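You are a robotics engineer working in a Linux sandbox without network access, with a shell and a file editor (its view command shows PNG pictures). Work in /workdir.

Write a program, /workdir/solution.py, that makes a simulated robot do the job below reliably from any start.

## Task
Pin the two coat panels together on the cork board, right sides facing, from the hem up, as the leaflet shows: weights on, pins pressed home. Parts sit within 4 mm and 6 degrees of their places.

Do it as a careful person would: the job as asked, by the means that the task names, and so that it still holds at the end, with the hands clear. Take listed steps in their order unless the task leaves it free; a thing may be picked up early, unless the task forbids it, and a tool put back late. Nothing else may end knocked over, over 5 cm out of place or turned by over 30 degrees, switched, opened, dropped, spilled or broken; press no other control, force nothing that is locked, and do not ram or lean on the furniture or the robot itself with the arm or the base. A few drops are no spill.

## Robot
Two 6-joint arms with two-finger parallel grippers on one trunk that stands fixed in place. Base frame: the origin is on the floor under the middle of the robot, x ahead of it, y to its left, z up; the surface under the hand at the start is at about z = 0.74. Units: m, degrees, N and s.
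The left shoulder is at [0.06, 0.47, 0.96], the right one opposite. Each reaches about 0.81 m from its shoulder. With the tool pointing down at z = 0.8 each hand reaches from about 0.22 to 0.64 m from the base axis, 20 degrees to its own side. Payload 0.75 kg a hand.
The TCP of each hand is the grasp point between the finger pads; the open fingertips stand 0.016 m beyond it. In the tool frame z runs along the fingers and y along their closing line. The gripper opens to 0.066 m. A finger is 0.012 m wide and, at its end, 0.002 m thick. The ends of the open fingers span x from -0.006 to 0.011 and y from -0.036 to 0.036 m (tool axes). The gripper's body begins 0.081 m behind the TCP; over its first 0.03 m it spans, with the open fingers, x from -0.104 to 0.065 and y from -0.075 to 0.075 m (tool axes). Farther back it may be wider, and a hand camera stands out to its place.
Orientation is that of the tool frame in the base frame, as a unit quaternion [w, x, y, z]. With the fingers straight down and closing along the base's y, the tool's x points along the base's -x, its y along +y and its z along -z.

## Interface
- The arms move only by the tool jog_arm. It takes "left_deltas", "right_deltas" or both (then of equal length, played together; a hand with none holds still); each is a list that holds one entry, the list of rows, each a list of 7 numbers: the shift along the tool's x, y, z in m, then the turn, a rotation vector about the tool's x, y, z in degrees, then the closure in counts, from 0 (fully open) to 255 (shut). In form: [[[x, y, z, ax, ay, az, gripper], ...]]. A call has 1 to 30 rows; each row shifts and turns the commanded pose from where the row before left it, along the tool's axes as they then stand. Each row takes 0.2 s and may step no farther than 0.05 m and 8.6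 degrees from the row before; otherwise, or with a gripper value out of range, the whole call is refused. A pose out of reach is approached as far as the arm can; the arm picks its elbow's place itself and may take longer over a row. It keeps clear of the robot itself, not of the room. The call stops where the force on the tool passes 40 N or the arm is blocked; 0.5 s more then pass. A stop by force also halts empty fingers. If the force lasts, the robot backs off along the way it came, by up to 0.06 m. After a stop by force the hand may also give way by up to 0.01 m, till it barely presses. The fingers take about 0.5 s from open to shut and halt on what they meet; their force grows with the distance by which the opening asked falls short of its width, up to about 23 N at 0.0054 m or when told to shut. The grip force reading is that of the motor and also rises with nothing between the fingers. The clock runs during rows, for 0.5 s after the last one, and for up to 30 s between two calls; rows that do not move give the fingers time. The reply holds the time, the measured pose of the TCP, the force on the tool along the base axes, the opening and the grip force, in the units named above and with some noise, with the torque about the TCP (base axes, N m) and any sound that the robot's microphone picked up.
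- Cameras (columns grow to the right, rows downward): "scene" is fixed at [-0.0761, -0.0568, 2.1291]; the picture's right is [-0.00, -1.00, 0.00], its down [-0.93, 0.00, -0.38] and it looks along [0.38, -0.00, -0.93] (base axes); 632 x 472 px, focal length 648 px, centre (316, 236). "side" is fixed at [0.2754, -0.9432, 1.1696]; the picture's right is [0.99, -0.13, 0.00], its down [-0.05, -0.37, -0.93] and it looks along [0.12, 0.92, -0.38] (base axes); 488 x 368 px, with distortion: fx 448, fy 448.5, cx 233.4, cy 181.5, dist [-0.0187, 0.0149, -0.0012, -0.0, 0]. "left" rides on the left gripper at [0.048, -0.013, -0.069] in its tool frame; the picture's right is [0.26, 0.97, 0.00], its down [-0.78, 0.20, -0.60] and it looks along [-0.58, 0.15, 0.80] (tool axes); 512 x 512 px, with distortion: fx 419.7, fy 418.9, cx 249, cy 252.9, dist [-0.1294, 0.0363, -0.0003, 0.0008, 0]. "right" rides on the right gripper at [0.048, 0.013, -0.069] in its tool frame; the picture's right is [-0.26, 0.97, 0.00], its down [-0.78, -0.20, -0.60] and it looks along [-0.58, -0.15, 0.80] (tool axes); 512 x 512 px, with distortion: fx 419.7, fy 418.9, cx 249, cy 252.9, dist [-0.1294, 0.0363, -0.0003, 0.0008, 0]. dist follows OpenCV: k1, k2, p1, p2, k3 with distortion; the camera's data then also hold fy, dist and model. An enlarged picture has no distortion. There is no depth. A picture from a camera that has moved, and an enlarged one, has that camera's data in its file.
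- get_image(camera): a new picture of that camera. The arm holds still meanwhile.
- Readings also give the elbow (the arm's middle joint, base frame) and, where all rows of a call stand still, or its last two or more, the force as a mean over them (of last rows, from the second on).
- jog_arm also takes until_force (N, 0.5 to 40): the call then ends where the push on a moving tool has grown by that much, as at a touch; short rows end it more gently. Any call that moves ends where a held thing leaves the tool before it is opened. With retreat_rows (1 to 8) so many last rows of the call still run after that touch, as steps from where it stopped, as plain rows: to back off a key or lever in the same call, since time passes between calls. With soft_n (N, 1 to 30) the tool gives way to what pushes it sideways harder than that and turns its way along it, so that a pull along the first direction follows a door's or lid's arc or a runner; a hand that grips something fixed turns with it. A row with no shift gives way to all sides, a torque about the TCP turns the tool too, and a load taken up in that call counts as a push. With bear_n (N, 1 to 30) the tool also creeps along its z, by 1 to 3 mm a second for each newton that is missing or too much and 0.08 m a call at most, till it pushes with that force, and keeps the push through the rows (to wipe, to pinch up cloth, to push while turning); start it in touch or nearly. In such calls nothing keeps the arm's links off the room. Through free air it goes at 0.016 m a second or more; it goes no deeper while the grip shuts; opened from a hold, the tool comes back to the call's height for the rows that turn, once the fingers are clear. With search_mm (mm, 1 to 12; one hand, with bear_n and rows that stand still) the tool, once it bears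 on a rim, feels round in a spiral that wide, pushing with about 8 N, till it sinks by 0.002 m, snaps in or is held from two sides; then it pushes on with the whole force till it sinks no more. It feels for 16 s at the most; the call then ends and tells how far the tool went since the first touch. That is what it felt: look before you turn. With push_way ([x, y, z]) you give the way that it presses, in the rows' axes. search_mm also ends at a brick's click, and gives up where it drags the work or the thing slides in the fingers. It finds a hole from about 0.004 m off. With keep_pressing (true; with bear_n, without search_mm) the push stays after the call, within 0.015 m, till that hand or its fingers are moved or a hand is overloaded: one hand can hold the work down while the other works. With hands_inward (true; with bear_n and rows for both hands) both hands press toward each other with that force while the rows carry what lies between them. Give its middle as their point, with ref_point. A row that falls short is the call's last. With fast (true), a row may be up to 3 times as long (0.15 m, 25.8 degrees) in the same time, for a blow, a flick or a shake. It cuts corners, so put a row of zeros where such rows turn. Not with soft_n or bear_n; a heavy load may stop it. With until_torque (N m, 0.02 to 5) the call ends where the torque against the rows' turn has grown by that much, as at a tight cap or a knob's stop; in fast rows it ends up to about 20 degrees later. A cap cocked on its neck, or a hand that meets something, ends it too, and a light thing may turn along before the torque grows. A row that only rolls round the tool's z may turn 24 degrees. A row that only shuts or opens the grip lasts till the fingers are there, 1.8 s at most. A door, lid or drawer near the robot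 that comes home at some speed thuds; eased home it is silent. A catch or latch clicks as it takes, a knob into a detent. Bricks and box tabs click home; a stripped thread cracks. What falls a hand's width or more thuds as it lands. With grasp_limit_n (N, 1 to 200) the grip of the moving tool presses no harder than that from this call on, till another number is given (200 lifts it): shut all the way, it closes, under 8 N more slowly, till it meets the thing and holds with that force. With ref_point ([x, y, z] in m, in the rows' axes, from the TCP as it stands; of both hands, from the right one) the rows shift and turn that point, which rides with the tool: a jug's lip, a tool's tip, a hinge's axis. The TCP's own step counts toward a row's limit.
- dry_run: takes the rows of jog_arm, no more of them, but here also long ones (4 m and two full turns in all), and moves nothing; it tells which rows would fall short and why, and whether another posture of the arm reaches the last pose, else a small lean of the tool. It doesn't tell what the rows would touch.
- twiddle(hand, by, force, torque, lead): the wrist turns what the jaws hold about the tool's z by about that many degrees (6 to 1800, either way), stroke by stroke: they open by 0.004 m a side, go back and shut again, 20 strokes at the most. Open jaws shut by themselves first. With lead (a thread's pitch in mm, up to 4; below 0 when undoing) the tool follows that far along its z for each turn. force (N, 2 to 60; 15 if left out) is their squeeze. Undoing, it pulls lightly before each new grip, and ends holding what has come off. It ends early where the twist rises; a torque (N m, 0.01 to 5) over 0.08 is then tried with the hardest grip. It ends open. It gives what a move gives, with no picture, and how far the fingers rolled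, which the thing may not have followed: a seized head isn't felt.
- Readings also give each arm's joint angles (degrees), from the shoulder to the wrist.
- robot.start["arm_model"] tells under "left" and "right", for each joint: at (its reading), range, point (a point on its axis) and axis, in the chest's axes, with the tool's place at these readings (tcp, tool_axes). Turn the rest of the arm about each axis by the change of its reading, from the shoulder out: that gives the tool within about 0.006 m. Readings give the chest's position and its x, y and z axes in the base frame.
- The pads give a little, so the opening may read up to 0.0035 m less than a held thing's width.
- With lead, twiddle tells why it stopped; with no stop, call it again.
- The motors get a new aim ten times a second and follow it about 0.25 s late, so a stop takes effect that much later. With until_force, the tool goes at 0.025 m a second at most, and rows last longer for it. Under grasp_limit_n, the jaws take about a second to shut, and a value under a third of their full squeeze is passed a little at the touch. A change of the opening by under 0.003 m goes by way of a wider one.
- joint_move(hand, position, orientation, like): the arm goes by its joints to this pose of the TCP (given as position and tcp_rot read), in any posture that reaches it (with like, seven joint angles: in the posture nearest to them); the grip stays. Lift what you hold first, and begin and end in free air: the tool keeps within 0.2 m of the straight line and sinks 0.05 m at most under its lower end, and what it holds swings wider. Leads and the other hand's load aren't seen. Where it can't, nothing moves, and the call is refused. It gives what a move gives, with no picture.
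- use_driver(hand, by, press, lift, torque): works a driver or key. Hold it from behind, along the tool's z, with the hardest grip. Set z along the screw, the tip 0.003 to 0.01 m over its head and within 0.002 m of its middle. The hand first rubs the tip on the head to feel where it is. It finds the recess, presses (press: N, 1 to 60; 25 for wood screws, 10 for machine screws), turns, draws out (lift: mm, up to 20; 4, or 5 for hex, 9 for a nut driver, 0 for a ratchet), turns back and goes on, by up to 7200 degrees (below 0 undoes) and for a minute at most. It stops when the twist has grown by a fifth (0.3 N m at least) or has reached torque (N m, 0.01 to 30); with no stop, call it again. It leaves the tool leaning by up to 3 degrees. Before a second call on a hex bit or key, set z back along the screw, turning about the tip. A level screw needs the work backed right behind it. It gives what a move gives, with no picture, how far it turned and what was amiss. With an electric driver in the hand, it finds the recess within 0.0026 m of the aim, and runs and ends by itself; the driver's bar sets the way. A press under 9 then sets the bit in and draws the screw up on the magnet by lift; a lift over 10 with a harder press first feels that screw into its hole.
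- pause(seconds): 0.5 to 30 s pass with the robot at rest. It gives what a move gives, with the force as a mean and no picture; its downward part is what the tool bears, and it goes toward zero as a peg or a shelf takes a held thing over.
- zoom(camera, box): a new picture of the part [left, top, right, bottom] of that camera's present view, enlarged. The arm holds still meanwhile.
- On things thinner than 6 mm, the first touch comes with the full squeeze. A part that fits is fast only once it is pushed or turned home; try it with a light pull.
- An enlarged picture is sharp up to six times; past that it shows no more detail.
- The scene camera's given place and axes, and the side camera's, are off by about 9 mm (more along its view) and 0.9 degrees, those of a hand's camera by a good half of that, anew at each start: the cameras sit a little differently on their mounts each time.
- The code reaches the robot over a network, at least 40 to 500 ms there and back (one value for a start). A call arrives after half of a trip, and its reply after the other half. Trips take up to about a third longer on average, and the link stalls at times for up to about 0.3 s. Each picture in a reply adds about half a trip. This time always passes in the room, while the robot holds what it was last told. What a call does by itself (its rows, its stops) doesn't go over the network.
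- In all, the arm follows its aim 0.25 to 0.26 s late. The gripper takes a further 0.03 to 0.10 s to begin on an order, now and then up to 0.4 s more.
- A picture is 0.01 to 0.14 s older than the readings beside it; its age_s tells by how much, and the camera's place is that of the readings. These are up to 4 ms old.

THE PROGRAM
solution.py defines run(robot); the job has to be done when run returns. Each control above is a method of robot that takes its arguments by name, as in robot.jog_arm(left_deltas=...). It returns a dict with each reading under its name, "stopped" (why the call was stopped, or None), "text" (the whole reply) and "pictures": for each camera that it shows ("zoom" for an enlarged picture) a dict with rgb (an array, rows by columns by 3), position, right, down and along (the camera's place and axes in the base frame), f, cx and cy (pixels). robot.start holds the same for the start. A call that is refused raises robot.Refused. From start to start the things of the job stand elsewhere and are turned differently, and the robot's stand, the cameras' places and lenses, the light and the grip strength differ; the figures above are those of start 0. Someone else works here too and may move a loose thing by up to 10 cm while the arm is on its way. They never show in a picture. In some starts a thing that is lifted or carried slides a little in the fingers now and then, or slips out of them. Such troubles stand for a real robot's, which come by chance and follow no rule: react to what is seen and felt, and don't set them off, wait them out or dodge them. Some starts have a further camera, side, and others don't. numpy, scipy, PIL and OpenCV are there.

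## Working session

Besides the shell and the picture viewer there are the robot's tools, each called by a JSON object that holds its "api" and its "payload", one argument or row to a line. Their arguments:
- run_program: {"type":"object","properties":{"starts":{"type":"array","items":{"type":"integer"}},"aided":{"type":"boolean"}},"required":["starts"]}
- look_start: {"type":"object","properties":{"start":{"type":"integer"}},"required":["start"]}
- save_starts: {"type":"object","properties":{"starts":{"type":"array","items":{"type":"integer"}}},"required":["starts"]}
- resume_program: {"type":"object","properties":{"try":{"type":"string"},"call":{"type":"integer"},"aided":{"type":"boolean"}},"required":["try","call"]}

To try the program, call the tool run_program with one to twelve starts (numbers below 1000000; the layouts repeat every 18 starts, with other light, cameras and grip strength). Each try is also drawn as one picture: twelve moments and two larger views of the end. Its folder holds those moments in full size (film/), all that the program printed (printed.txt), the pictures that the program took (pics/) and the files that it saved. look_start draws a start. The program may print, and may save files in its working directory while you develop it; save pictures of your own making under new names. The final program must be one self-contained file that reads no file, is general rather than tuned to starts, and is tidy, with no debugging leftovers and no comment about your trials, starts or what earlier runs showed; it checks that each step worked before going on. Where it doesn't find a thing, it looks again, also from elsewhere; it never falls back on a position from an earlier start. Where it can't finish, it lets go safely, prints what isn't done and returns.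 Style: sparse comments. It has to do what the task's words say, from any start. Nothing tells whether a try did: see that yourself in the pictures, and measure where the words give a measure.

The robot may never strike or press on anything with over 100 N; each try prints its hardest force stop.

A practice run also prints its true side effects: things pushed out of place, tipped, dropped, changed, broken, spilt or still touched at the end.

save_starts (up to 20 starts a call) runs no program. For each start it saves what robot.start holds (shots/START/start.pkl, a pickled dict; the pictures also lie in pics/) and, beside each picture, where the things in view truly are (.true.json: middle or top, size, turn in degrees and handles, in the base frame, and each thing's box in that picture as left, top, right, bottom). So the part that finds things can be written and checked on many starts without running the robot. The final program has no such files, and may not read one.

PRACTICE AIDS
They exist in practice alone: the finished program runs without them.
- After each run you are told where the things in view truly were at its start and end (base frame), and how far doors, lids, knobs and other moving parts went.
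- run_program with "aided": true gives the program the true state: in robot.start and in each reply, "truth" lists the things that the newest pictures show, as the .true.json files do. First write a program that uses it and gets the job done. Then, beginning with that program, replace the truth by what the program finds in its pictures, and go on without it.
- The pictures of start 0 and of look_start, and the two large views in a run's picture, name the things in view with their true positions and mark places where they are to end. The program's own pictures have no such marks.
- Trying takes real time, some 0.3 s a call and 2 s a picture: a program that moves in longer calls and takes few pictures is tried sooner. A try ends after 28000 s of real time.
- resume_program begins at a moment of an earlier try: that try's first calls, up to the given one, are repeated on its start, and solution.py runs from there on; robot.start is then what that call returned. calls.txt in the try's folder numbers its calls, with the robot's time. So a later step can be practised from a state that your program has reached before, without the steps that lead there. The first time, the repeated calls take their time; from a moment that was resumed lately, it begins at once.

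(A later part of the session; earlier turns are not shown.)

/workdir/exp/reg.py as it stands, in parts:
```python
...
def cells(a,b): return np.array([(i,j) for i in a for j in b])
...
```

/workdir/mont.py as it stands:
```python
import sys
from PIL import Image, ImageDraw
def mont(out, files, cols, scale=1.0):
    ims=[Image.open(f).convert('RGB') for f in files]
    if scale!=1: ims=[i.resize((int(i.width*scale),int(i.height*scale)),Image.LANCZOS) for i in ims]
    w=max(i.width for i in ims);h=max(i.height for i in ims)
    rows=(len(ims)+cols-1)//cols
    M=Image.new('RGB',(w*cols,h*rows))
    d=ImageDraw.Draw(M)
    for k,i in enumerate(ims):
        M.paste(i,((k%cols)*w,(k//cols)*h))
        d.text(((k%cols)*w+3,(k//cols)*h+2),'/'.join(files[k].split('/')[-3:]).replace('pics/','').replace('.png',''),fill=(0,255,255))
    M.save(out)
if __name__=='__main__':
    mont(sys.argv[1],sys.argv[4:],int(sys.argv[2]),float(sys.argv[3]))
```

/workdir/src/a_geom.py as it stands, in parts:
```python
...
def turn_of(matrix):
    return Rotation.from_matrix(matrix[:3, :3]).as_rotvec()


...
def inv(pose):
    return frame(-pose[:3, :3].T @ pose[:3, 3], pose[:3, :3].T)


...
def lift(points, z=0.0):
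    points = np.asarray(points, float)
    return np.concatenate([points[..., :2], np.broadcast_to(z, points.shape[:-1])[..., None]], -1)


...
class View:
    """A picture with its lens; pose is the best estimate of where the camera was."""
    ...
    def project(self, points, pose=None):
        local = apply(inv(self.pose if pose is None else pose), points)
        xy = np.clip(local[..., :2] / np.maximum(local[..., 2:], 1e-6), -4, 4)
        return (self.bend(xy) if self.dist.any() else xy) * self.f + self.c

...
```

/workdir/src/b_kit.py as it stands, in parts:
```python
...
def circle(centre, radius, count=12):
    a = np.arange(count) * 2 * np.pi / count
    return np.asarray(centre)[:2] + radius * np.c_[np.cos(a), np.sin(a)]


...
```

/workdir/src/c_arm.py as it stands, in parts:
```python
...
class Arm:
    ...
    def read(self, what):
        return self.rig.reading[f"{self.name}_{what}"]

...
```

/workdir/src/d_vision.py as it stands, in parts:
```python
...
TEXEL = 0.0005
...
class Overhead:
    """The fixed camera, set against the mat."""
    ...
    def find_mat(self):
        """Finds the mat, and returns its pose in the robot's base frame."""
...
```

{"api": "run_program", "payload": {
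  "starts": [18,19,20,21,22,23,24,25,26]
}}

```text
start 18: the program ran to its end; ended at 7 s after 15 calls; force stops 0; side effects: none; picture: runs/008_start18/film.png
truly, at the start (base frame, m): trial side panel middle [0.443, 0.176, 0.764], turned -90.0 degrees; trial front panel middle [0.443, -0.229, 0.764], turned 90.0 degrees; brass cloth weight middle [0.392, 0.411, 0.762], turned 128.0 degrees; brass cloth weight middle [0.496, 0.348, 0.765], turned -176.0 degrees; push pin middle [0.33, -0.353, 0.768], turned -90.0 degrees; push pin middle [0.297, -0.408, 0.754], turned -176.0 degrees; push pin middle [0.36, -0.314, 0.754], turned 72.0 degrees; push pin middle [0.381, -0.463, 0.754], turned 99.0 degrees; push pin middle [0.415, -0.324, 0.754], turned 121.0 degrees; push pin middle [0.497, -0.461, 0.754], turned -70.0 degrees; push pin middle [0.501, -0.312, 0.754], turned 114.0 degrees; push pin middle [0.537, -0.436, 0.754], turned 64.0 degrees; push pin middle [0.584, -0.38, 0.754], turned 54.0 degrees; pinning board middle [0.44, -0.04, 0.761], turned -90.0 degrees; seam kit board middle [0.44, -0.04, 0.752], turned -90.0 degrees
truly, at the end (base frame, m): trial side panel middle [0.443, 0.176, 0.764], turned -90.0 degrees; trial front panel middle [0.443, -0.229, 0.764], turned 90.0 degrees; brass cloth weight middle [0.392, 0.411, 0.762], turned 128.0 degrees; brass cloth weight middle [0.496, 0.348, 0.765], turned -176.0 degrees; push pin middle [0.33, -0.353, 0.768], turned -90.0 degrees; push pin middle [0.297, -0.408, 0.754], turned -176.0 degrees; push pin middle [0.36, -0.314, 0.754], turned 72.0 degrees; push pin middle [0.381, -0.463, 0.754], turned 99.0 degrees; push pin middle [0.415, -0.324, 0.754], turned 121.0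 degrees; push pin middle [0.497, -0.461, 0.754], turned -70.0 degrees; push pin middle [0.501, -0.312, 0.754], turned 114.0 degrees; push pin middle [0.537, -0.436, 0.754], turned 64.0 degrees; push pin middle [0.584, -0.38, 0.754], turned 54.0 degrees

start 19: the program ran to its end; ended at 12 s after 14 calls; force stops 0; side effects: none; picture: runs/008_start19/film.png
truly, at the start (base frame, m): trial side panel middle [0.543, 0.276, 0.764], turned -90.0 degrees; trial front panel middle [0.543, -0.129, 0.764], turned 90.0 degrees; brass cloth weight middle [0.504, 0.384, 0.765], turned 87.0 degrees; brass cloth weight middle [0.642, 0.473, 0.765], turned -106.0 degrees; push pin middle [0.407, -0.273, 0.768], turned 72.0 degrees; push pin middle [0.464, -0.363, 0.754], turned -92.0 degrees; push pin middle [0.48, -0.253, 0.768], turned -90.0 degrees; push pin middle [0.478, -0.334, 0.754], turned -19.0 degrees; push pin middle [0.53, -0.253, 0.768], turned -90.0 degrees; push pin middle [0.574, -0.368, 0.754], turned 61.0 degrees; push pin middle [0.576, -0.282, 0.769], turned 73.0 degrees; push pin middle [0.655, -0.368, 0.754], turned 104.0 degrees; push pin middle [0.667, -0.263, 0.754], turned -91.0 degrees; seam kit board middle [0.54, 0.06, 0.752], turned -90.0 degrees; pinning board middle [0.54, 0.06, 0.761], turned -90.0 degrees
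truly, at the end (base frame, m): trial side panel middle [0.543, 0.276, 0.764], turned -90.0 degrees; trial front panel middle [0.543, -0.129, 0.764], turned 90.0 degrees; brass cloth weight middle [0.504, 0.384, 0.765], turned 87.0 degrees; brass cloth weight middle [0.642, 0.473, 0.765], turned -106.0 degrees; push pin middle [0.407, -0.273, 0.768], turned 72.0 degrees; push pin middle [0.464, -0.363, 0.754], turned -92.0 degrees; push pin middle [0.48, -0.253, 0.768], turned -90.0 degrees; push pin middle [0.478, -0.334, 0.754], turned -19.0 degrees; push pin middle [0.53, -0.253, 0.768], turned -90.0 degrees; push pin middle [0.574, -0.368, 0.754], turned 61.0 degrees; push pin middle [0.576, -0.282, 0.769], turned 73.0 degrees; push pin middle [0.655, -0.368, 0.754], turned 104.0 degrees; push pin middle [0.667, -0.263, 0.754], turned -91.0 degrees

start 20: the program ran to its end; ended at 9 s after 13 calls; force stops 0; side effects: none; picture: runs/008_start20/film.png
truly, at the start (base frame, m): trial side panel middle [0.443, 0.226, 0.764], turned -90.0 degrees; trial front panel middle [0.443, -0.179, 0.764], turned 90.0 degrees; brass cloth weight middle [0.277, 0.347, 0.765], turned -121.0 degrees; brass cloth weight middle [0.488, 0.335, 0.765], turned 14.0 degrees; push pin middle [0.265, -0.297, 0.754], turned -143.0 degrees; push pin middle [0.277, -0.396, 0.754], turned -15.0 degrees; push pin middle [0.345, -0.26, 0.754], turned 96.0 degrees; push pin middle [0.434, -0.402, 0.754], turned 159.0 degrees; push pin middle [0.426, -0.276, 0.754], turned -99.0 degrees; push pin middle [0.489, -0.388, 0.755], turned -18.0 degrees; push pin middle [0.481, -0.252, 0.754], turned 114.0 degrees; push pin middle [0.517, -0.381, 0.754], turned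 -147.0 degrees; push pin middle [0.564, -0.312, 0.754], turned -144.0 degrees; pinning board middle [0.44, 0.01, 0.761], turned -90.0 degrees; seam kit board middle [0.44, 0.01, 0.752], turned -90.0 degrees; seam leaflet middle [0.756, 0.073, 0.873], turned -91.0 degrees
truly, at the end (base frame, m): trial side panel middle [0.443, 0.226, 0.764], turned -90.0 degrees; trial front panel middle [0.443, -0.179, 0.764], turned 90.0 degrees; brass cloth weight middle [0.277, 0.347, 0.765], turned -121.0 degrees; brass cloth weight middle [0.488, 0.335, 0.765], turned 14.0 degrees; push pin middle [0.265, -0.297, 0.754], turned -143.0 degrees; push pin middle [0.277, -0.396, 0.754], turned -15.0 degrees; push pin middle [0.345, -0.26, 0.754], turned 96.0 degrees; push pin middle [0.434, -0.402, 0.754], turned 159.0 degrees; push pin middle [0.426, -0.276, 0.754], turned -99.0 degrees; push pin middle [0.489, -0.388, 0.755], turned -18.0 degrees; push pin middle [0.481, -0.252, 0.754], turned 114.0 degrees; push pin middle [0.517, -0.381, 0.754], turned -147.0 degrees; push pin middle [0.564, -0.312, 0.754], turned -144.0 degrees

start 21: the program crashed; ended at 11 s after 13 calls; force stops 0; side effects: none; picture: runs/008_start21/film.png
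truly, at the start (base frame, m): trial side panel middle [0.543, 0.226, 0.764], turned -90.0 degrees; trial front panel middle [0.543, -0.179, 0.764], turned 90.0 degrees; brass cloth weight middle [0.495, 0.41, 0.765], turned -112.0 degrees; brass cloth weight middle [0.568, 0.44, 0.765], turned 150.0 degrees; push pin middle [0.459, -0.273, 0.754], turned -109.0 degrees; push pin middle [0.455, -0.348, 0.768], turned -90.0 degrees; push pin middle [0.505, -0.252, 0.754], turned -113.0 degrees; push pin middle [0.526, -0.361, 0.768], turned -107.0 degrees; push pin middle [0.555, -0.266, 0.754], turned -137.0 degrees; push pin middle [0.555, -0.347, 0.768], turned -90.0 degrees; push pin middle [0.58, -0.302, 0.768], turned -90.0 degrees; push pin middle [0.678, -0.4, 0.754], turned -138.0 degrees; push pin middle [0.598, -0.248, 0.754], turned 92.0 degrees; seam kit board middle [0.54, 0.01, 0.752], turned -90.0 degrees; pinning board middle [0.54, 0.01, 0.761], turned -90.0 degrees
truly, at the end (base frame, m): trial side panel middle [0.543, 0.226, 0.764], turned -90.0 degrees; trial front panel middle [0.543, -0.179, 0.764], turned 90.0 degrees; brass cloth weight middle [0.495, 0.41, 0.765], turned -112.0 degrees; brass cloth weight middle [0.568, 0.44, 0.765], turned 150.0 degrees; push pin middle [0.459, -0.273, 0.754], turned -109.0 degrees; push pin middle [0.455, -0.348, 0.768], turned -90.0 degrees; push pin middle [0.505, -0.252, 0.754], turned -113.0 degrees; push pin middle [0.526, -0.361, 0.768], turned -107.0 degrees; push pin middle [0.555, -0.266, 0.754], turned -137.0 degrees; push pin middle [0.555, -0.347, 0.768], turned -90.0 degrees; push pin middle [0.58, -0.302, 0.768], turned -90.0 degrees; push pin middle [0.678, -0.4, 0.754], turned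 -138.0 degrees; push pin middle [0.598, -0.248, 0.754], turned 92.0 degrees
Traceback (most recent call last):
  File "solution.py", line 958, in run
    job = Job(robot); views = job.survey()
                              ~~~~~~~~~~^^
  File "solution.py", line 871, in survey
    mat, views = self.overhead.find_mat()
    ^^^^^^^^^^
TypeError: cannot unpack non-iterable NoneType object

start 22: the program ran to its end; ended at 9 s after 16 calls; force stops 0; side effects: none; picture: runs/008_start22/film.png
truly, at the start (base frame, m): trial side panel middle [0.443, 0.176, 0.764], turned -90.0 degrees; trial front panel middle [0.443, -0.229, 0.764], turned 90.0 degrees; brass cloth weight middle [0.326, 0.38, 0.765], turned -171.0 degrees; brass cloth weight middle [0.514, 0.362, 0.765], turned -71.0 degrees; push pin middle [0.3, -0.337, 0.755], turned 174.0 degrees; push pin middle [0.349, -0.489, 0.745], turned 56.0 degrees; push pin middle [0.367, -0.319, 0.755], turned -115.0 degrees; push pin middle [0.423, -0.446, 0.755], turned 52.0 degrees; push pin middle [0.406, -0.3, 0.755], turned 154.0 degrees; push pin middle [0.471, -0.441, 0.755], turned -33.0 degrees; push pin middle [0.513, -0.306, 0.755], turned -25.0 degrees; push pin middle [0.508, -0.456, 0.755], turned -172.0 degrees; push pin middle [0.557, -0.367, 0.754], turned 2.0 degrees; pinning board middle [0.44, -0.04, 0.761], turned -90.0 degrees; seam kit board middle [0.44, -0.04, 0.752], turned -90.0 degrees; seam leaflet middle [0.774, -0.012, 0.873], turned -86.0 degrees
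truly, at the end (base frame, m): trial side panel middle [0.443, 0.176, 0.764], turned -90.0 degrees; trial front panel middle [0.443, -0.229, 0.764], turned 90.0 degrees; brass cloth weight middle [0.326, 0.38, 0.765], turned -171.0 degrees; brass cloth weight middle [0.514, 0.362, 0.765], turned -71.0 degrees; push pin middle [0.3, -0.337, 0.755], turned 174.0 degrees; push pin middle [0.349, -0.489, 0.745], turned 56.0 degrees; push pin middle [0.367, -0.319, 0.755], turned -115.0 degrees; push pin middle [0.423, -0.446, 0.755], turned 52.0 degrees; push pin middle [0.406, -0.3, 0.755], turned 154.0 degrees; push pin middle [0.471, -0.441, 0.755], turned -33.0 degrees; push pin middle [0.513, -0.306, 0.755], turned -25.0 degrees; push pin middle [0.508, -0.456, 0.755], turned -172.0 degrees; push pin middle [0.557, -0.367, 0.754], turned 2.0 degrees

start 23: the program ran to its end; ended at 8 s after 15 calls; force stops 0; side effects: none; picture: runs/008_start23/film.png
truly, at the start (base frame, m): trial side panel middle [0.543, 0.226, 0.764], turned -90.0 degrees; trial front panel middle [0.543, -0.179, 0.764], turned 90.0 degrees; brass cloth weight middle [0.451, 0.337, 0.765], turned 60.0 degrees; brass cloth weight middle [0.623, 0.464, 0.761], turned -56.0 degrees; push pin middle [0.463, -0.241, 0.754], turned 39.0 degrees; push pin middle [0.412, -0.386, 0.754], turned 172.0 degrees; push pin middle [0.493, -0.277, 0.754], turned -108.0 degrees; push pin middle [0.486, -0.386, 0.754], turned -23.0 degrees; push pin middle [0.53, -0.303, 0.768], turned -90.0 degrees; push pin middle [0.591, -0.405, 0.754], turned -34.0 degrees; push pin middle [0.634, -0.288, 0.769], turned 117.0 degrees; push pin middle [0.659, -0.407, 0.754], turned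 -26.0 degrees; push pin middle [0.667, -0.249, 0.754], turned -166.0 degrees; seam kit board middle [0.54, 0.01, 0.752], turned -90.0 degrees; pinning board middle [0.54, 0.01, 0.761], turned -90.0 degrees
truly, at the end (base frame, m): trial side panel middle [0.543, 0.226, 0.764], turned -90.0 degrees; trial front panel middle [0.543, -0.179, 0.764], turned 90.0 degrees; brass cloth weight middle [0.451, 0.337, 0.765], turned 60.0 degrees; brass cloth weight middle [0.623, 0.464, 0.761], turned -56.0 degrees; push pin middle [0.463, -0.241, 0.754], turned 39.0 degrees; push pin middle [0.412, -0.386, 0.754], turned 172.0 degrees; push pin middle [0.493, -0.277, 0.754], turned -108.0 degrees; push pin middle [0.486, -0.386, 0.754], turned -23.0 degrees; push pin middle [0.53, -0.303, 0.768], turned -90.0 degrees; push pin middle [0.591, -0.405, 0.754], turned -34.0 degrees; push pin middle [0.634, -0.288, 0.769], turned 117.0 degrees; push pin middle [0.659, -0.407, 0.754], turned -26.0 degrees; push pin middle [0.667, -0.249, 0.754], turned -166.0 degrees

start 24: the program ran to its end; ended at 7 s after 13 calls; force stops 0; side effects: none; picture: runs/008_start24/film.png
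truly, at the start (base frame, m): trial side panel middle [0.493, 0.176, 0.764], turned -90.0 degrees; trial front panel middle [0.493, -0.229, 0.764], turned 90.0 degrees; brass cloth weight middle [0.426, 0.389, 0.765], turned 63.0 degrees; brass cloth weight middle [0.594, 0.317, 0.765], turned 23.0 degrees; push pin middle [0.352, -0.372, 0.755], turned -5.0 degrees; push pin middle [0.386, -0.463, 0.754], turned 32.0 degrees; push pin middle [0.43, -0.353, 0.768], turned -90.0 degrees; push pin middle [0.453, -0.432, 0.754], turned 0.0 degrees; push pin middle [0.48, -0.353, 0.768], turned -90.0 degrees; push pin middle [0.505, -0.398, 0.768], turned -90.0 degrees; push pin middle [0.53, -0.353, 0.768], turned -90.0 degrees; push pin middle [0.606, -0.458, 0.754], turned -107.0 degrees; push pin middle [0.61, -0.315, 0.754], turned -44.0 degrees; seam kit board middle [0.49, -0.04, 0.752], turned -90.0 degrees; pinning board middle [0.49, -0.04, 0.761], turned -90.0 degrees
truly, at the end (base frame, m): trial side panel middle [0.493, 0.176, 0.764], turned -90.0 degrees; trial front panel middle [0.493, -0.229, 0.764], turned 90.0 degrees; brass cloth weight middle [0.426, 0.389, 0.765], turned 63.0 degrees; brass cloth weight middle [0.594, 0.317, 0.765], turned 23.0 degrees; push pin middle [0.352, -0.372, 0.755], turned -5.0 degrees; push pin middle [0.386, -0.463, 0.754], turned 32.0 degrees; push pin middle [0.43, -0.353, 0.768], turned -90.0 degrees; push pin middle [0.453, -0.432, 0.754], turned 0.0 degrees; push pin middle [0.48, -0.353, 0.768], turned -90.0 degrees; push pin middle [0.505, -0.398, 0.768], turned -90.0 degrees; push pin middle [0.53, -0.353, 0.768], turned -90.0 degrees; push pin middle [0.606, -0.458, 0.754], turned -107.0 degrees;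 push pin middle [0.61, -0.315, 0.754], turned -44.0 degrees

start 25: the program ran to its end; ended at 8 s after 14 calls; force stops 0; side effects: none; picture: runs/008_start25/film.png
truly, at the start (base frame, m): trial side panel middle [0.443, 0.276, 0.764], turned -90.0 degrees; trial front panel middle [0.443, -0.129, 0.764], turned 90.0 degrees; brass cloth weight middle [0.394, 0.472, 0.765], turned 33.0 degrees; brass cloth weight middle [0.559, 0.413, 0.765], turned -83.0 degrees; push pin middle [0.304, -0.202, 0.754], turned -95.0 degrees; push pin middle [0.269, -0.284, 0.754], turned -48.0 degrees; push pin middle [0.364, -0.215, 0.754], turned -128.0 degrees; push pin middle [0.392, -0.341, 0.754], turned 105.0 degrees; push pin middle [0.43, -0.253, 0.768], turned -90.0 degrees; push pin middle [0.457, -0.376, 0.754], turned 95.0 degrees; push pin middle [0.48, -0.253, 0.768], turned -90.0 degrees; push pin middle [0.516, -0.341, 0.754], turned 76.0 degrees; push pin middle [0.567, -0.261, 0.754], turned 90.0 degrees; pinning board middle [0.44, 0.06, 0.761], turned -90.0 degrees; seam kit board middle [0.44, 0.06, 0.752], turned -90.0 degrees
truly, at the end (base frame, m): trial side panel middle [0.443, 0.276, 0.764], turned -90.0 degrees; trial front panel middle [0.443, -0.129, 0.764], turned 90.0 degrees; brass cloth weight middle [0.394, 0.472, 0.765], turned 33.0 degrees; brass cloth weight middle [0.559, 0.413, 0.765], turned -83.0 degrees; push pin middle [0.304, -0.202, 0.754], turned -95.0 degrees; push pin middle [0.269, -0.284, 0.754], turned -48.0 degrees; push pin middle [0.364, -0.215, 0.754], turned -128.0 degrees; push pin middle [0.392, -0.341, 0.754], turned 105.0 degrees; push pin middle [0.43, -0.253, 0.768],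 turned -90.0 degrees; push pin middle [0.457, -0.376, 0.754], turned 95.0 degrees; push pin middle [0.48, -0.253, 0.768], turned -90.0 degrees; push pin middle [0.516, -0.341, 0.754], turned 76.0 degrees; push pin middle [0.567, -0.261, 0.754], turned 90.0 degrees

start 26: the program ran to its end; ended at 13 s after 13 calls; force stops 0; side effects: none; picture: runs/008_start26/film.png
truly, at the start (base frame, m): trial side panel middle [0.493, 0.226, 0.764], turned -90.0 degrees; trial front panel middle [0.493, -0.179, 0.764], turned 90.0 degrees; brass cloth weight middle [0.401, 0.347, 0.765], turned 125.0 degrees; brass cloth weight middle [0.513, 0.385, 0.765], turned 86.0 degrees; push pin middle [0.333, -0.3, 0.754], turned -126.0 degrees; push pin middle [0.404, -0.428, 0.754], turned 109.0 degrees; push pin middle [0.405, -0.271, 0.754], turned -98.0 degrees; push pin middle [0.451, -0.449, 0.745], turned 141.0 degrees; push pin middle [0.446, -0.266, 0.754], turned -120.0 degrees; push pin middle [0.509, -0.42, 0.754], turned -126.0 degrees; push pin middle [0.509, -0.26, 0.755], turned -169.0 degrees; push pin middle [0.545, -0.41, 0.754], turned 146.0 degrees; push pin middle [0.634, -0.278, 0.754], turned -39.0 degrees; pinning board middle [0.49, 0.01, 0.761], turned -90.0 degrees; seam kit board middle [0.49, 0.01, 0.752], turned -90.0 degrees
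truly, at the end (base frame, m): trial side panel middle [0.493, 0.226, 0.764], turned -90.0 degrees; trial front panel middle [0.493, -0.179, 0.764], turned 90.0 degrees; brass cloth weight middle [0.401, 0.347, 0.765], turned 125.0 degrees; brass cloth weight middle [0.513, 0.385, 0.765], turned 86.0 degrees; push pin middle [0.333, -0.3, 0.754], turned -126.0 degrees; push pin middle [0.404, -0.428, 0.754], turned 109.0 degrees; push pin middle [0.405, -0.271, 0.754], turned -98.0 degrees; push pin middle [0.451, -0.449, 0.745], turned 141.0 degrees; push pin middle [0.446, -0.266, 0.754], turned -120.0 degrees; push pin middle [0.509, -0.42, 0.754], turned -126.0 degrees; push pin middle [0.509, -0.26, 0.755], turned -169.0 degrees; push pin middle [0.545, -0.41, 0.754], turned 146.0 degrees; push pin middle [0.634, -0.278, 0.754], turned -39.0 degrees
```

```bash
cd /workdir && cat > off.py <<'E'
"""offline helpers"""
import glob, json, os, pickle, sys
import numpy as np
from PIL import Image
src = ''.join(open(f).read() for f in sorted(glob.glob('/workdir/src/[a-z]_*.py')))
open('/workdir/tmp/lib.py', 'w').write(src)
exec(compile(src, '/workdir/tmp/lib.py', 'exec'))
np.set_printoptions(precision=2, suppress=True, linewidth=220)
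def log(*a): print(*[round(float(v), 3) if isinstance(v, (float, np.floating)) else v for v in a])
def show(T): return '%s %s' % ((T[:3, 3] * 1000).round(1), np.degrees(turn_of(T)).round(1))
def keep(*a, **k): pass
def pic(f):
    d = json.load(open(f[:-4] + '.json')); d['rgb'] = np.array(Image.open(f).convert('RGB')); return d
class Replay:
    def __init__(s, run):
        s.files = [f for f in sorted(glob.glob(run + '/pics/*.png')) if '/000_' not in f]
        s.robot = s; s.start = {'pictures': {'scene': pic(run + '/pics/000_scene.png')}}
    def picture(s, cam, box=None): return View(pic(s.files.pop(0)))
def save(name, img, k=1):
    im = Image.fromarray(np.clip(img, 0, 255).astype(np.uint8))
    if k != 1: im = im.resize((int(im.width * k), int(im.height * k)), Image.BICUBIC)
    im.save('/workdir/tmp/' + name)
def dots(view, pts, k=1, img=None, col=(0, 255, 255), r=1):
    img = cv2.resize(view.rgb, None, fx=k, fy=k, interpolation=cv2.INTER_CUBIC) if img is None else img
    for p in view.project(pts):
        cv2.circle(img, tuple(np.round(((p + .5) * k - .5)).astype(int).tolist()), r, col, -1)
    return img
def tile(ims, cols):
    h = max(i.shape[0] for i in ims); w = max(i.shape[1] for i in ims)
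    M = np.zeros((h * ((len(ims) + cols - 1) // cols), w * cols, 3), np.float32)
    for k, i in enumerate(ims): M[k // cols * h:k // cols * h + i.shape[0], k % cols * w:k % cols * w + i.shape[1]] = i
    return M
E
for d in runs/008*; do echo $d; cat $d/log.txt; done; d=runs/008_start21;  python3 mont.py tmp/m.png 3 0.8 $d/pics/003_scene.png $d/pics/0{04,05,06,07,08}_zoom.png
```

```text
runs/008_start18
[15 14/4] board 0.985 [-0.  -0.1 16. ] [ 0.  0. -0.]
[15 15/5] wide panel 0.832 [  0.3 215.   16. ] [0. 0. 0.]
[15 15/5] narrow panel 0.984 [   0.1 -216.5   16. ] [-180.   -0.    0.]
runs/008_start19
[14 14/3] board 0.985 [ 0.  -0.1 16. ] [ 0. -0. -0.]
[14 15/4] wide panel 0.844 [ -0.1 214.9  16. ] [ 0. -0. -0.]
[14 16/4] narrow panel 0.882 [  -0.2 -216.5   16. ] [-180.    0.   -0.]
runs/008_start20
[13 13/3] board 0.899 [-0.5  0.5 16. ] [-0.  0. -0.]
[13 14/3] wide panel 0.425 [ -1.5 221.3  16. ] [ 0.   0.  -0.1]
[13 14/4] narrow panel 1.0 [  -0.1 -216.8   16. ] [-180.     0.2    0. ]
runs/008_start21
runs/008_start22
[16 14/3] board 0.986 [-0.  -0.2 16. ] [ 0. -0. -0.]
[16 15/3] wide panel 0.873 [ -0.1 215.   16. ] [ 0.  0. -0.]
[16 16/4] narrow panel 0.869 [  -0.1 -216.3   16. ] [180.  -0.   0.]
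runs/008_start23
[15 13/3] board 0.988 [ 0. -0. 16.] [ 0. -0. -0.]
[15 14/3] wide panel 0.372 [  9.1 214.4  16. ] [-0. -0.  1.]
[15 15/4] narrow panel 0.961 [  -0.1 -216.5   16. ] [180.  -0.   0.]
runs/008_start24
[13 11/3] board 0.976 [-0.1 -0.1 16. ] [ 0. -0.  0.]
[13 11/4] wide panel 0.883 [  0.2 214.8  16. ] [ 0.  0. -0.]
[13 12/4] narrow panel 0.997 [   0.2 -216.7   16. ] [-180.   -0.   -0.]
runs/008_start25
[14 14/3] board 0.986 [-0.1 -0.1 16. ] [-0.  0.  0.]
[14 15/4] wide panel 0.911 [  0.3 215.   16. ] [ 0.  0. -0.]
[14 16/4] narrow panel 0.82 [   0.2 -216.5   16. ] [180.   0.  -0.]
runs/008_start26
[13 17/3] board 0.977 [ 0.1 -0.  16. ] [ 0.  -0.  -0.1]
[13 17/3] wide panel 0.84 [ -0.1 214.8  16. ] [ 0. -0.  0.]
[13 18/4] narrow panel 0.904 [  -0.3 -216.6   16. ] [-180.   -0.   -0.]Traceback (most recent call last):
  File "/workdir/mont.py", line 15, in <module>
    mont(sys.argv[1],sys.argv[4:],int(sys.argv[2]),float(sys.argv[3]))
    ~~~~^^^^^^^^^^^^^^^^^^^^^^^^^^^^^^^^^^^^^^^^^^^^^^^^^^^^^^^^^^^^^^
  File "/workdir/mont.py", line 4, in mont
    ims=[Image.open(f).convert('RGB') for f in files]
         ~~~~~~~~~~^^^
    fp = builtins.open(filename, "rb")
FileNotFoundError: [Errno 2] No such file or directory: 'runs/008_start21/pics/003_scene.png'
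```

View /workdir/tmp/m.png

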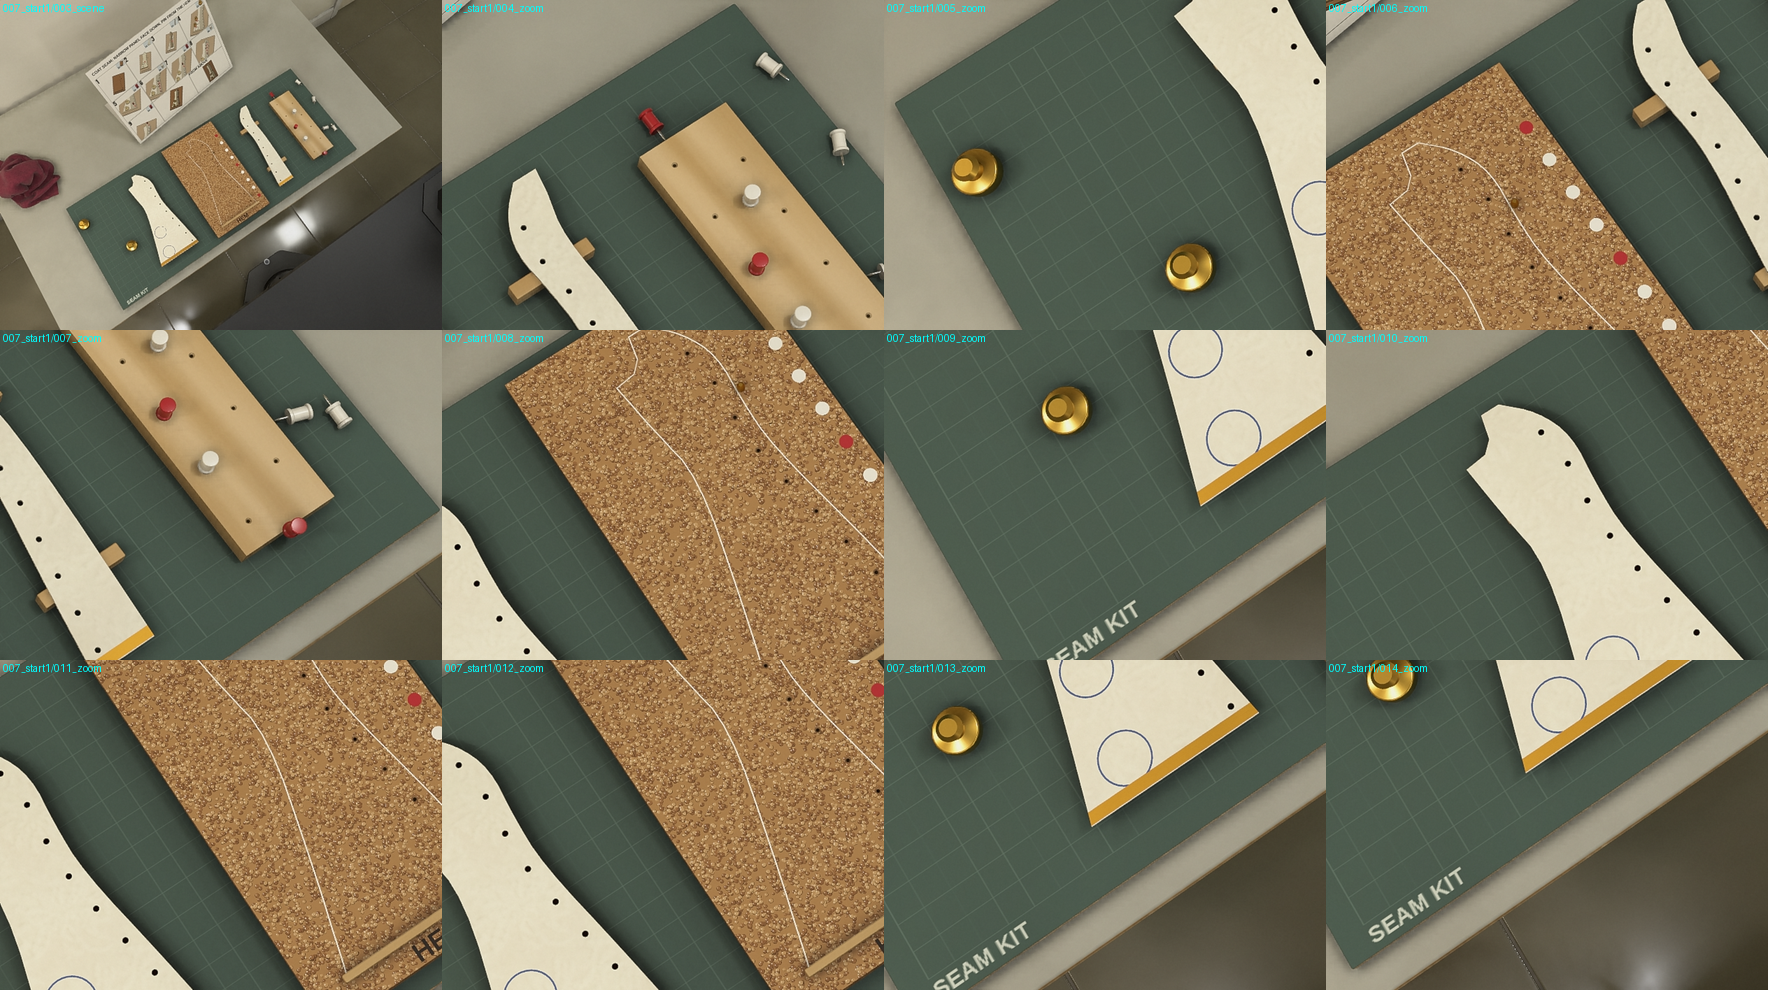

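```bash
cd /workdir && python3 mont.py tmp/m.png 3 0.8 $(ls runs/008_start21/pics/*.png | grep -v /000_ | sed -n '1p;3p;8p') $(ls runs/008_start20/pics/*.png | grep -v /000_ | sed -n '1p;3p;8p')
```

```text
(no output)
```

View /workdir/tmp/m.png

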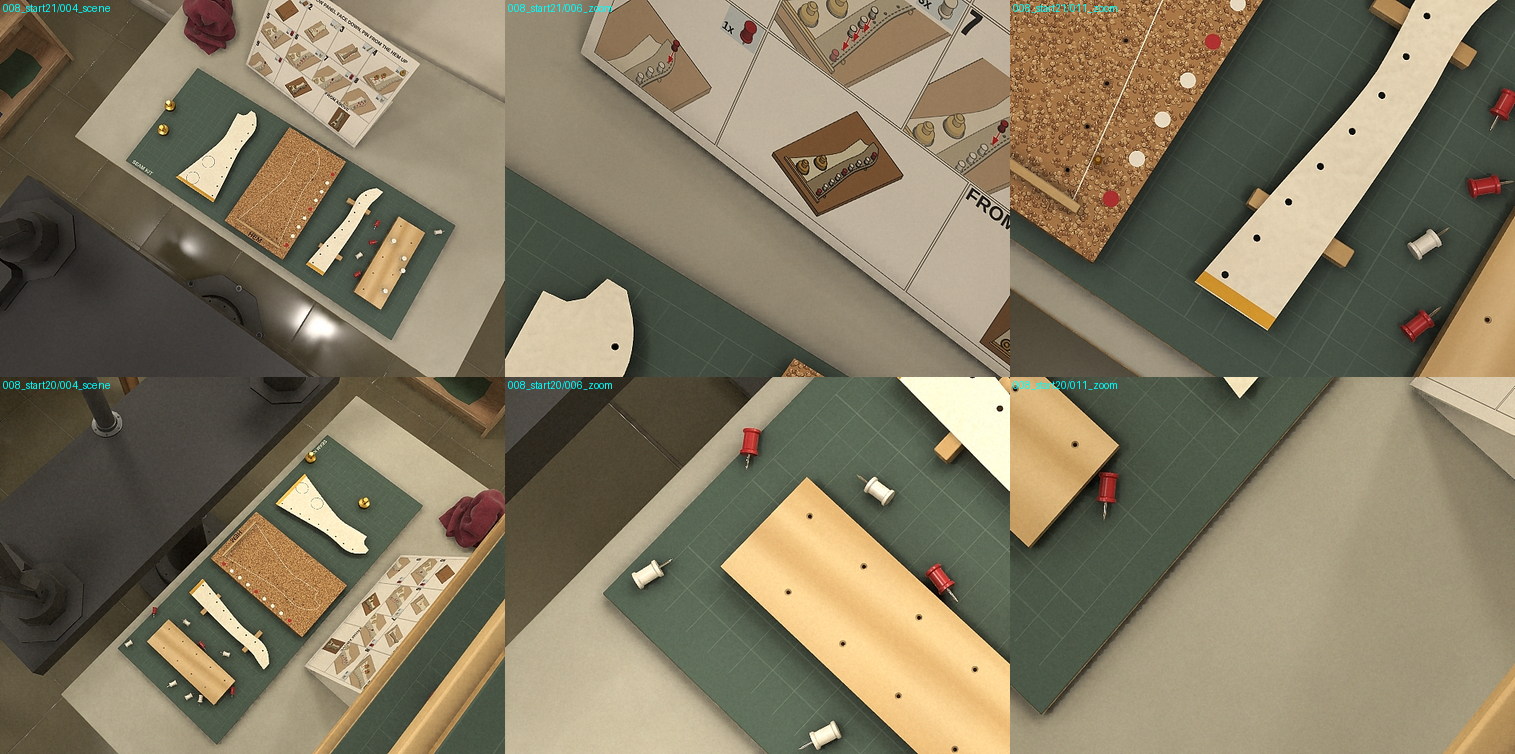

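```bash
cd /workdir && cat > tmp/t1.py <<'E'
exec(open('/workdir/off.py').read())
_cf = camera_from
def camera_from(s, *a):
    r = _cf(s, *a); print('  matches', [len(x[1]) for x in s], r[1], show(inv(a[1]) @ r[0])); return r
for run in sorted(glob.glob('runs/008*')) + ['runs/007_start1']:
    rig = Replay(run); o = Overhead(rig); print(run)
    o.look = lambda *a: [o.picture() for f in list(rig.files) if 'zoom' in f]
    r = o.find_mat()
    if r: 
        print(show(r[0]))
        for ax in (0, 1): print((np.array([ (o.grid.places - lift(o.grid.cells * TEXEL))[o.grid.cells[:, ax] == l, ax][0] for l in np.unique(o.grid.cells[:, ax])]) * 1000).round(1))
E
python3 tmp/t1.py
```

```text
runs/008_start18
  matches [31, 23, 16, 14, 58, 25, 52, 64, 6, 29, 57, 24] 353 [  3.6 -10.9  11.2] [-0.5 -0.1  0. ]
  matches [34, 23, 15, 14, 62, 25, 53, 61, 6, 29, 60, 23] 380 [  3.8 -11.2  11.2] [-0.5 -0.1  0. ]
[438.1 -32.  749. ] [ 0.   0.  -0.6]
[-0.  -0.1 -0.  -0.  -0.   0.  -0.  -0.  -0.  -0.   0.4 -0.  -0.   0.   0.   0.   0. ]
[ 0.3  0.1 -0.2  0.   0.   0.  -0.2 -0.5  0.2 -0.  -0.3  0.   0.  -0.1 -0.3  0.3  0.   0.   0.   0.   0.   0.   0.   0.   0.   0.   0.   0.1 -0.1 -0.5  0.   0.   0.   0.   0.2 -0.1  0.5  0.3  0.  -0.2 -0.4  0.2 -0.1]
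runs/008_start19
  matches [63, 62, 49, 54, 11, 14, 73, 36, 26, 25, 17] 404 [ 18.3 -10.3  -3.3] [-0.4 -0.7  0.1]
  matches [64, 63, 50, 56, 11, 12, 60, 32, 26, 20, 17] 403 [ 18.1 -10.3  -3.3] [-0.4 -0.7  0.1]
[554.7  46.5 749. ] [-0.  0.  0.]
[-0.1 -0.  -0.  -0.  -0.   0.  -0.  -0.  -0.  -0.   0.4 -0.  -0.  -0.  -0.  -0.  -0. ]
[ 0.3  0.  -0.2 -0.4  0.3  0.1 -0.2 -0.5  0.2 -0.1 -0.3  0.   0.  -0.1 -0.3  0.3  0.   0.   0.   0.   0.   0.   0.   0.   0.   0.   0.   0.1 -0.1 -0.4  0.   0.   0.   0.   0.1 -0.1  0.5  0.3  0.  -0.2 -0.5  0.1 -0.1]
runs/008_start20
  matches [23, 49, 19, 39, 51, 71, 29, 36, 62, 3] 110 [-31.6  10.1   9.9] [ 0.3  1.3 -0.3]
  matches [20, 50, 18, 13, 26, 56, 27, 29, 46, 1] 138 [-35.6  -2.3   8.7] [-0.2  1.5 -0.4]
[427.2  24.2 749. ] [-0.   0.  -0.5]
[ 0.2  0.1  0.  -0.3 -0.3 -0.9 -0.7 -0.6 -0.6 -0.5  0.3 -0.1  0.1  0.1  0.   0.1  0.1]
[ 0.1  0.  -0.7 -0.5  0.   0.  -0.7 -0.5  0.1 -0.  -0.   0.   0.   0.2  0.4  1.1  0.   0.   0.   0.   0.   0.   0.   0.   0.   0.   0.  -0.8 -0.7 -0.3  0.   0.   0.   0.   1.7  1.1 -1.3  0.2 -0.9 -0.3 -0.3  0.1  0. ]
runs/008_start21
  matches [56, 13, 78, 32, 24, 7, 53, 39, 13, 27] 6 [ 61.2 -17.7 -13.2] [-1.  -3.1  0.5]
  matches [14, 0, 36, 9, 0, 0, 26, 7, 6, 15] 10 [ 67.3 -15.9 -11.6] [-0.9 -3.4  0.5]
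runs/008_start22
  matches [19, 13, 1, 62, 40, 22, 33, 16, 32, 79, 16, 14, 19] 319 [ 0.2 -6.   0.2] [-0.3  0.  -0. ]
  matches [20, 12, 1, 61, 39, 22, 34, 16, 33, 78, 16, 14, 19] 334 [ 0.3 -6.   0.2] [-0.3  0.  -0. ]
[441.5 -34.3 749. ] [ 0.   0.  -0.4]
[-0.  -0.  -0.   0.   0.   0.  -0.  -0.  -0.  -0.   0.4 -0.  -0.  -0.   0.   0.  -0. ]
[ 0.2  0.1 -0.2 -0.4  0.2  0.   0.  -0.4  0.2 -0.  -0.2  0.   0.  -0.1 -0.3  0.3  0.   0.   0.   0.   0.   0.   0.   0.   0.   0.   0.   0.1 -0.2 -0.4  0.   0.   0.   0.   0.1 -0.1  0.5  0.3  0.1 -0.2 -0.4  0.2 -0.1]
runs/008_start23
  matches [20, 60, 36, 40, 49, 12, 11, 45, 34, 25, 25, 20] 343 [-0.3 -1.5 13.3] [-0.1 -0.   0.1]
  matches [20, 61, 33, 39, 48, 12, 12, 44, 32, 28, 22, 20] 354 [-0.4 -1.4 13.3] [-0.1 -0.   0.1]
[550.5  16.2 749. ] [ 0.  -0.  -0.6]
[-0.1 -0.1 -0.  -0.   0.   0.   0.  -0.  -0.  -0.   0.4 -0.  -0.   0.   0.   0.  -0. ]
[ 0.3  0.1 -0.1 -0.4  0.3  0.1 -0.2 -0.3  0.2 -0.  -0.2  0.   0.  -0.1 -0.3  0.3  0.   0.   0.   0.   0.   0.   0.   0.   0.   0.   0.   0.1 -0.1 -0.4  0.   0.   0.   0.   0.2 -0.1  0.5  0.3  0.  -0.2 -0.5  0.1 -0.1]
runs/008_start24
  matches [19, 49, 18, 63, 45, 66, 24, 55, 70, 1] 378 [10.6 -6.4 -8.4] [-0.2 -0.4  0.1]
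  matches [19, 49, 18, 64, 44, 68, 23, 52, 71, 1] 398 [10.8 -6.1 -8.4] [-0.2 -0.4  0.1]
[490.3 -21.5 749. ] [-0. -0. -0.]
[-0.1 -0.1 -0.  -0.  -0.  -0.  -0.  -0.  -0.  -0.1  0.4  0.  -0.   0.   0.  -0.  -0. ]
[ 0.4  0.1 -0.1  0.   0.   0.  -0.2 -0.2  0.2 -0.  -0.3  0.   0.  -0.1 -0.3  0.3  0.   0.   0.   0.   0.   0.   0.   0.   0.   0.   0.   0.  -0.2 -0.4  0.2  0.   0.   0.   0.1 -0.1  0.5  0.3  0.  -0.2 -0.5  0.2 -0.1]
runs/008_start25
  matches [13, 33, 13, 42, 66, 1, 11, 45, 50, 54, 63] 350 [-20.3  18.6  -8.2] [ 1.   0.9 -0.2]
  matches [13, 33, 13, 46, 67, 0, 11, 45, 49, 55, 62] 370 [-20.3  18.7  -8.2] [ 1.   0.9 -0.2]
[472.2  52.6 749. ] [ 0.  -0.   0.3]
[-0.  -0.  -0.  -0.   0.   0.   0.  -0.  -0.  -0.   0.4 -0.1 -0.   0.  -0.  -0.  -0. ]
[ 0.3  0.1 -0.1 -0.4  0.3  0.  -0.2 -0.4  0.2 -0.  -0.2  0.   0.  -0.1 -0.3  0.3  0.   0.   0.   0.   0.   0.   0.   0.   0.   0.   0.   0.1 -0.1 -0.4  0.   0.  -0.2  0.   0.2 -0.1  0.5  0.2  0.  -0.2 -0.5  0.1 -0.1]
runs/008_start26
  matches [38, 101, 16, 28, 60, 68, 23, 22, 57, 22] 415 [ 9.8  9.  -3.9] [ 0.4 -0.5 -0. ]
  matches [37, 101, 16, 29, 57, 57, 21, 21, 54, 21] 407 [ 9.7  9.3 -3.9] [ 0.4 -0.5 -0. ]
[492.9 -13.8 749. ] [-0.   0.  -0.8]
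[-0.1 -0.  -0.  -0.  -0.   0.  -0.  -0.  -0.  -0.   0.4 -0.  -0.   0.   0.   0.  -0. ]
[ 0.4  0.1 -0.2 -0.4  0.2  0.  -0.2 -0.4  0.2 -0.  -0.2  0.   0.1 -0.1 -0.3  0.3  0.   0.   0.   0.   0.   0.   0.   0.   0.   0.   0.   0.1 -0.1 -0.5  0.2  0.   0.   0.4  0.1 -0.1  0.5  0.3  0.  -0.2 -0.5  0.2 -0.1]
runs/007_start1
  matches [44, 91, 45, 44, 44, 78, 87, 47, 50, 62, 49, 28, 12] 348 [-17.3  17.8   9.4] [ 0.7  0.7 -0. ]
  matches [7, 90, 13, 33, 31, 75, 81, 35, 37, 59, 47, 15, 4] 384 [-11.1  15.1  11.4] [0.6 0.4 0. ]
[531.9  63.8 749. ] [-0. -0. -0.]
[-0.1 -0.  -0.  -0.  -0.  -0.  -0.  -0.   0.  -0.   0.4 -0.  -0.   0.2  0.2 -0.  -0. ]
[ 1.6  0.7  0.   0.   0.   0.   0.   2.3  2.4  2.6  0.   0.   0.   0.   0.  -0.8  0.   0.   0.   0.   0.   0.   0.   0.   0.   0.   0.  -0.  -0.2 -0.5  0.3  0.  -0.   0.4  0.1 -0.   0.6  0.3  0.1 -0.2 -0.5  0.1 -0.2]
```

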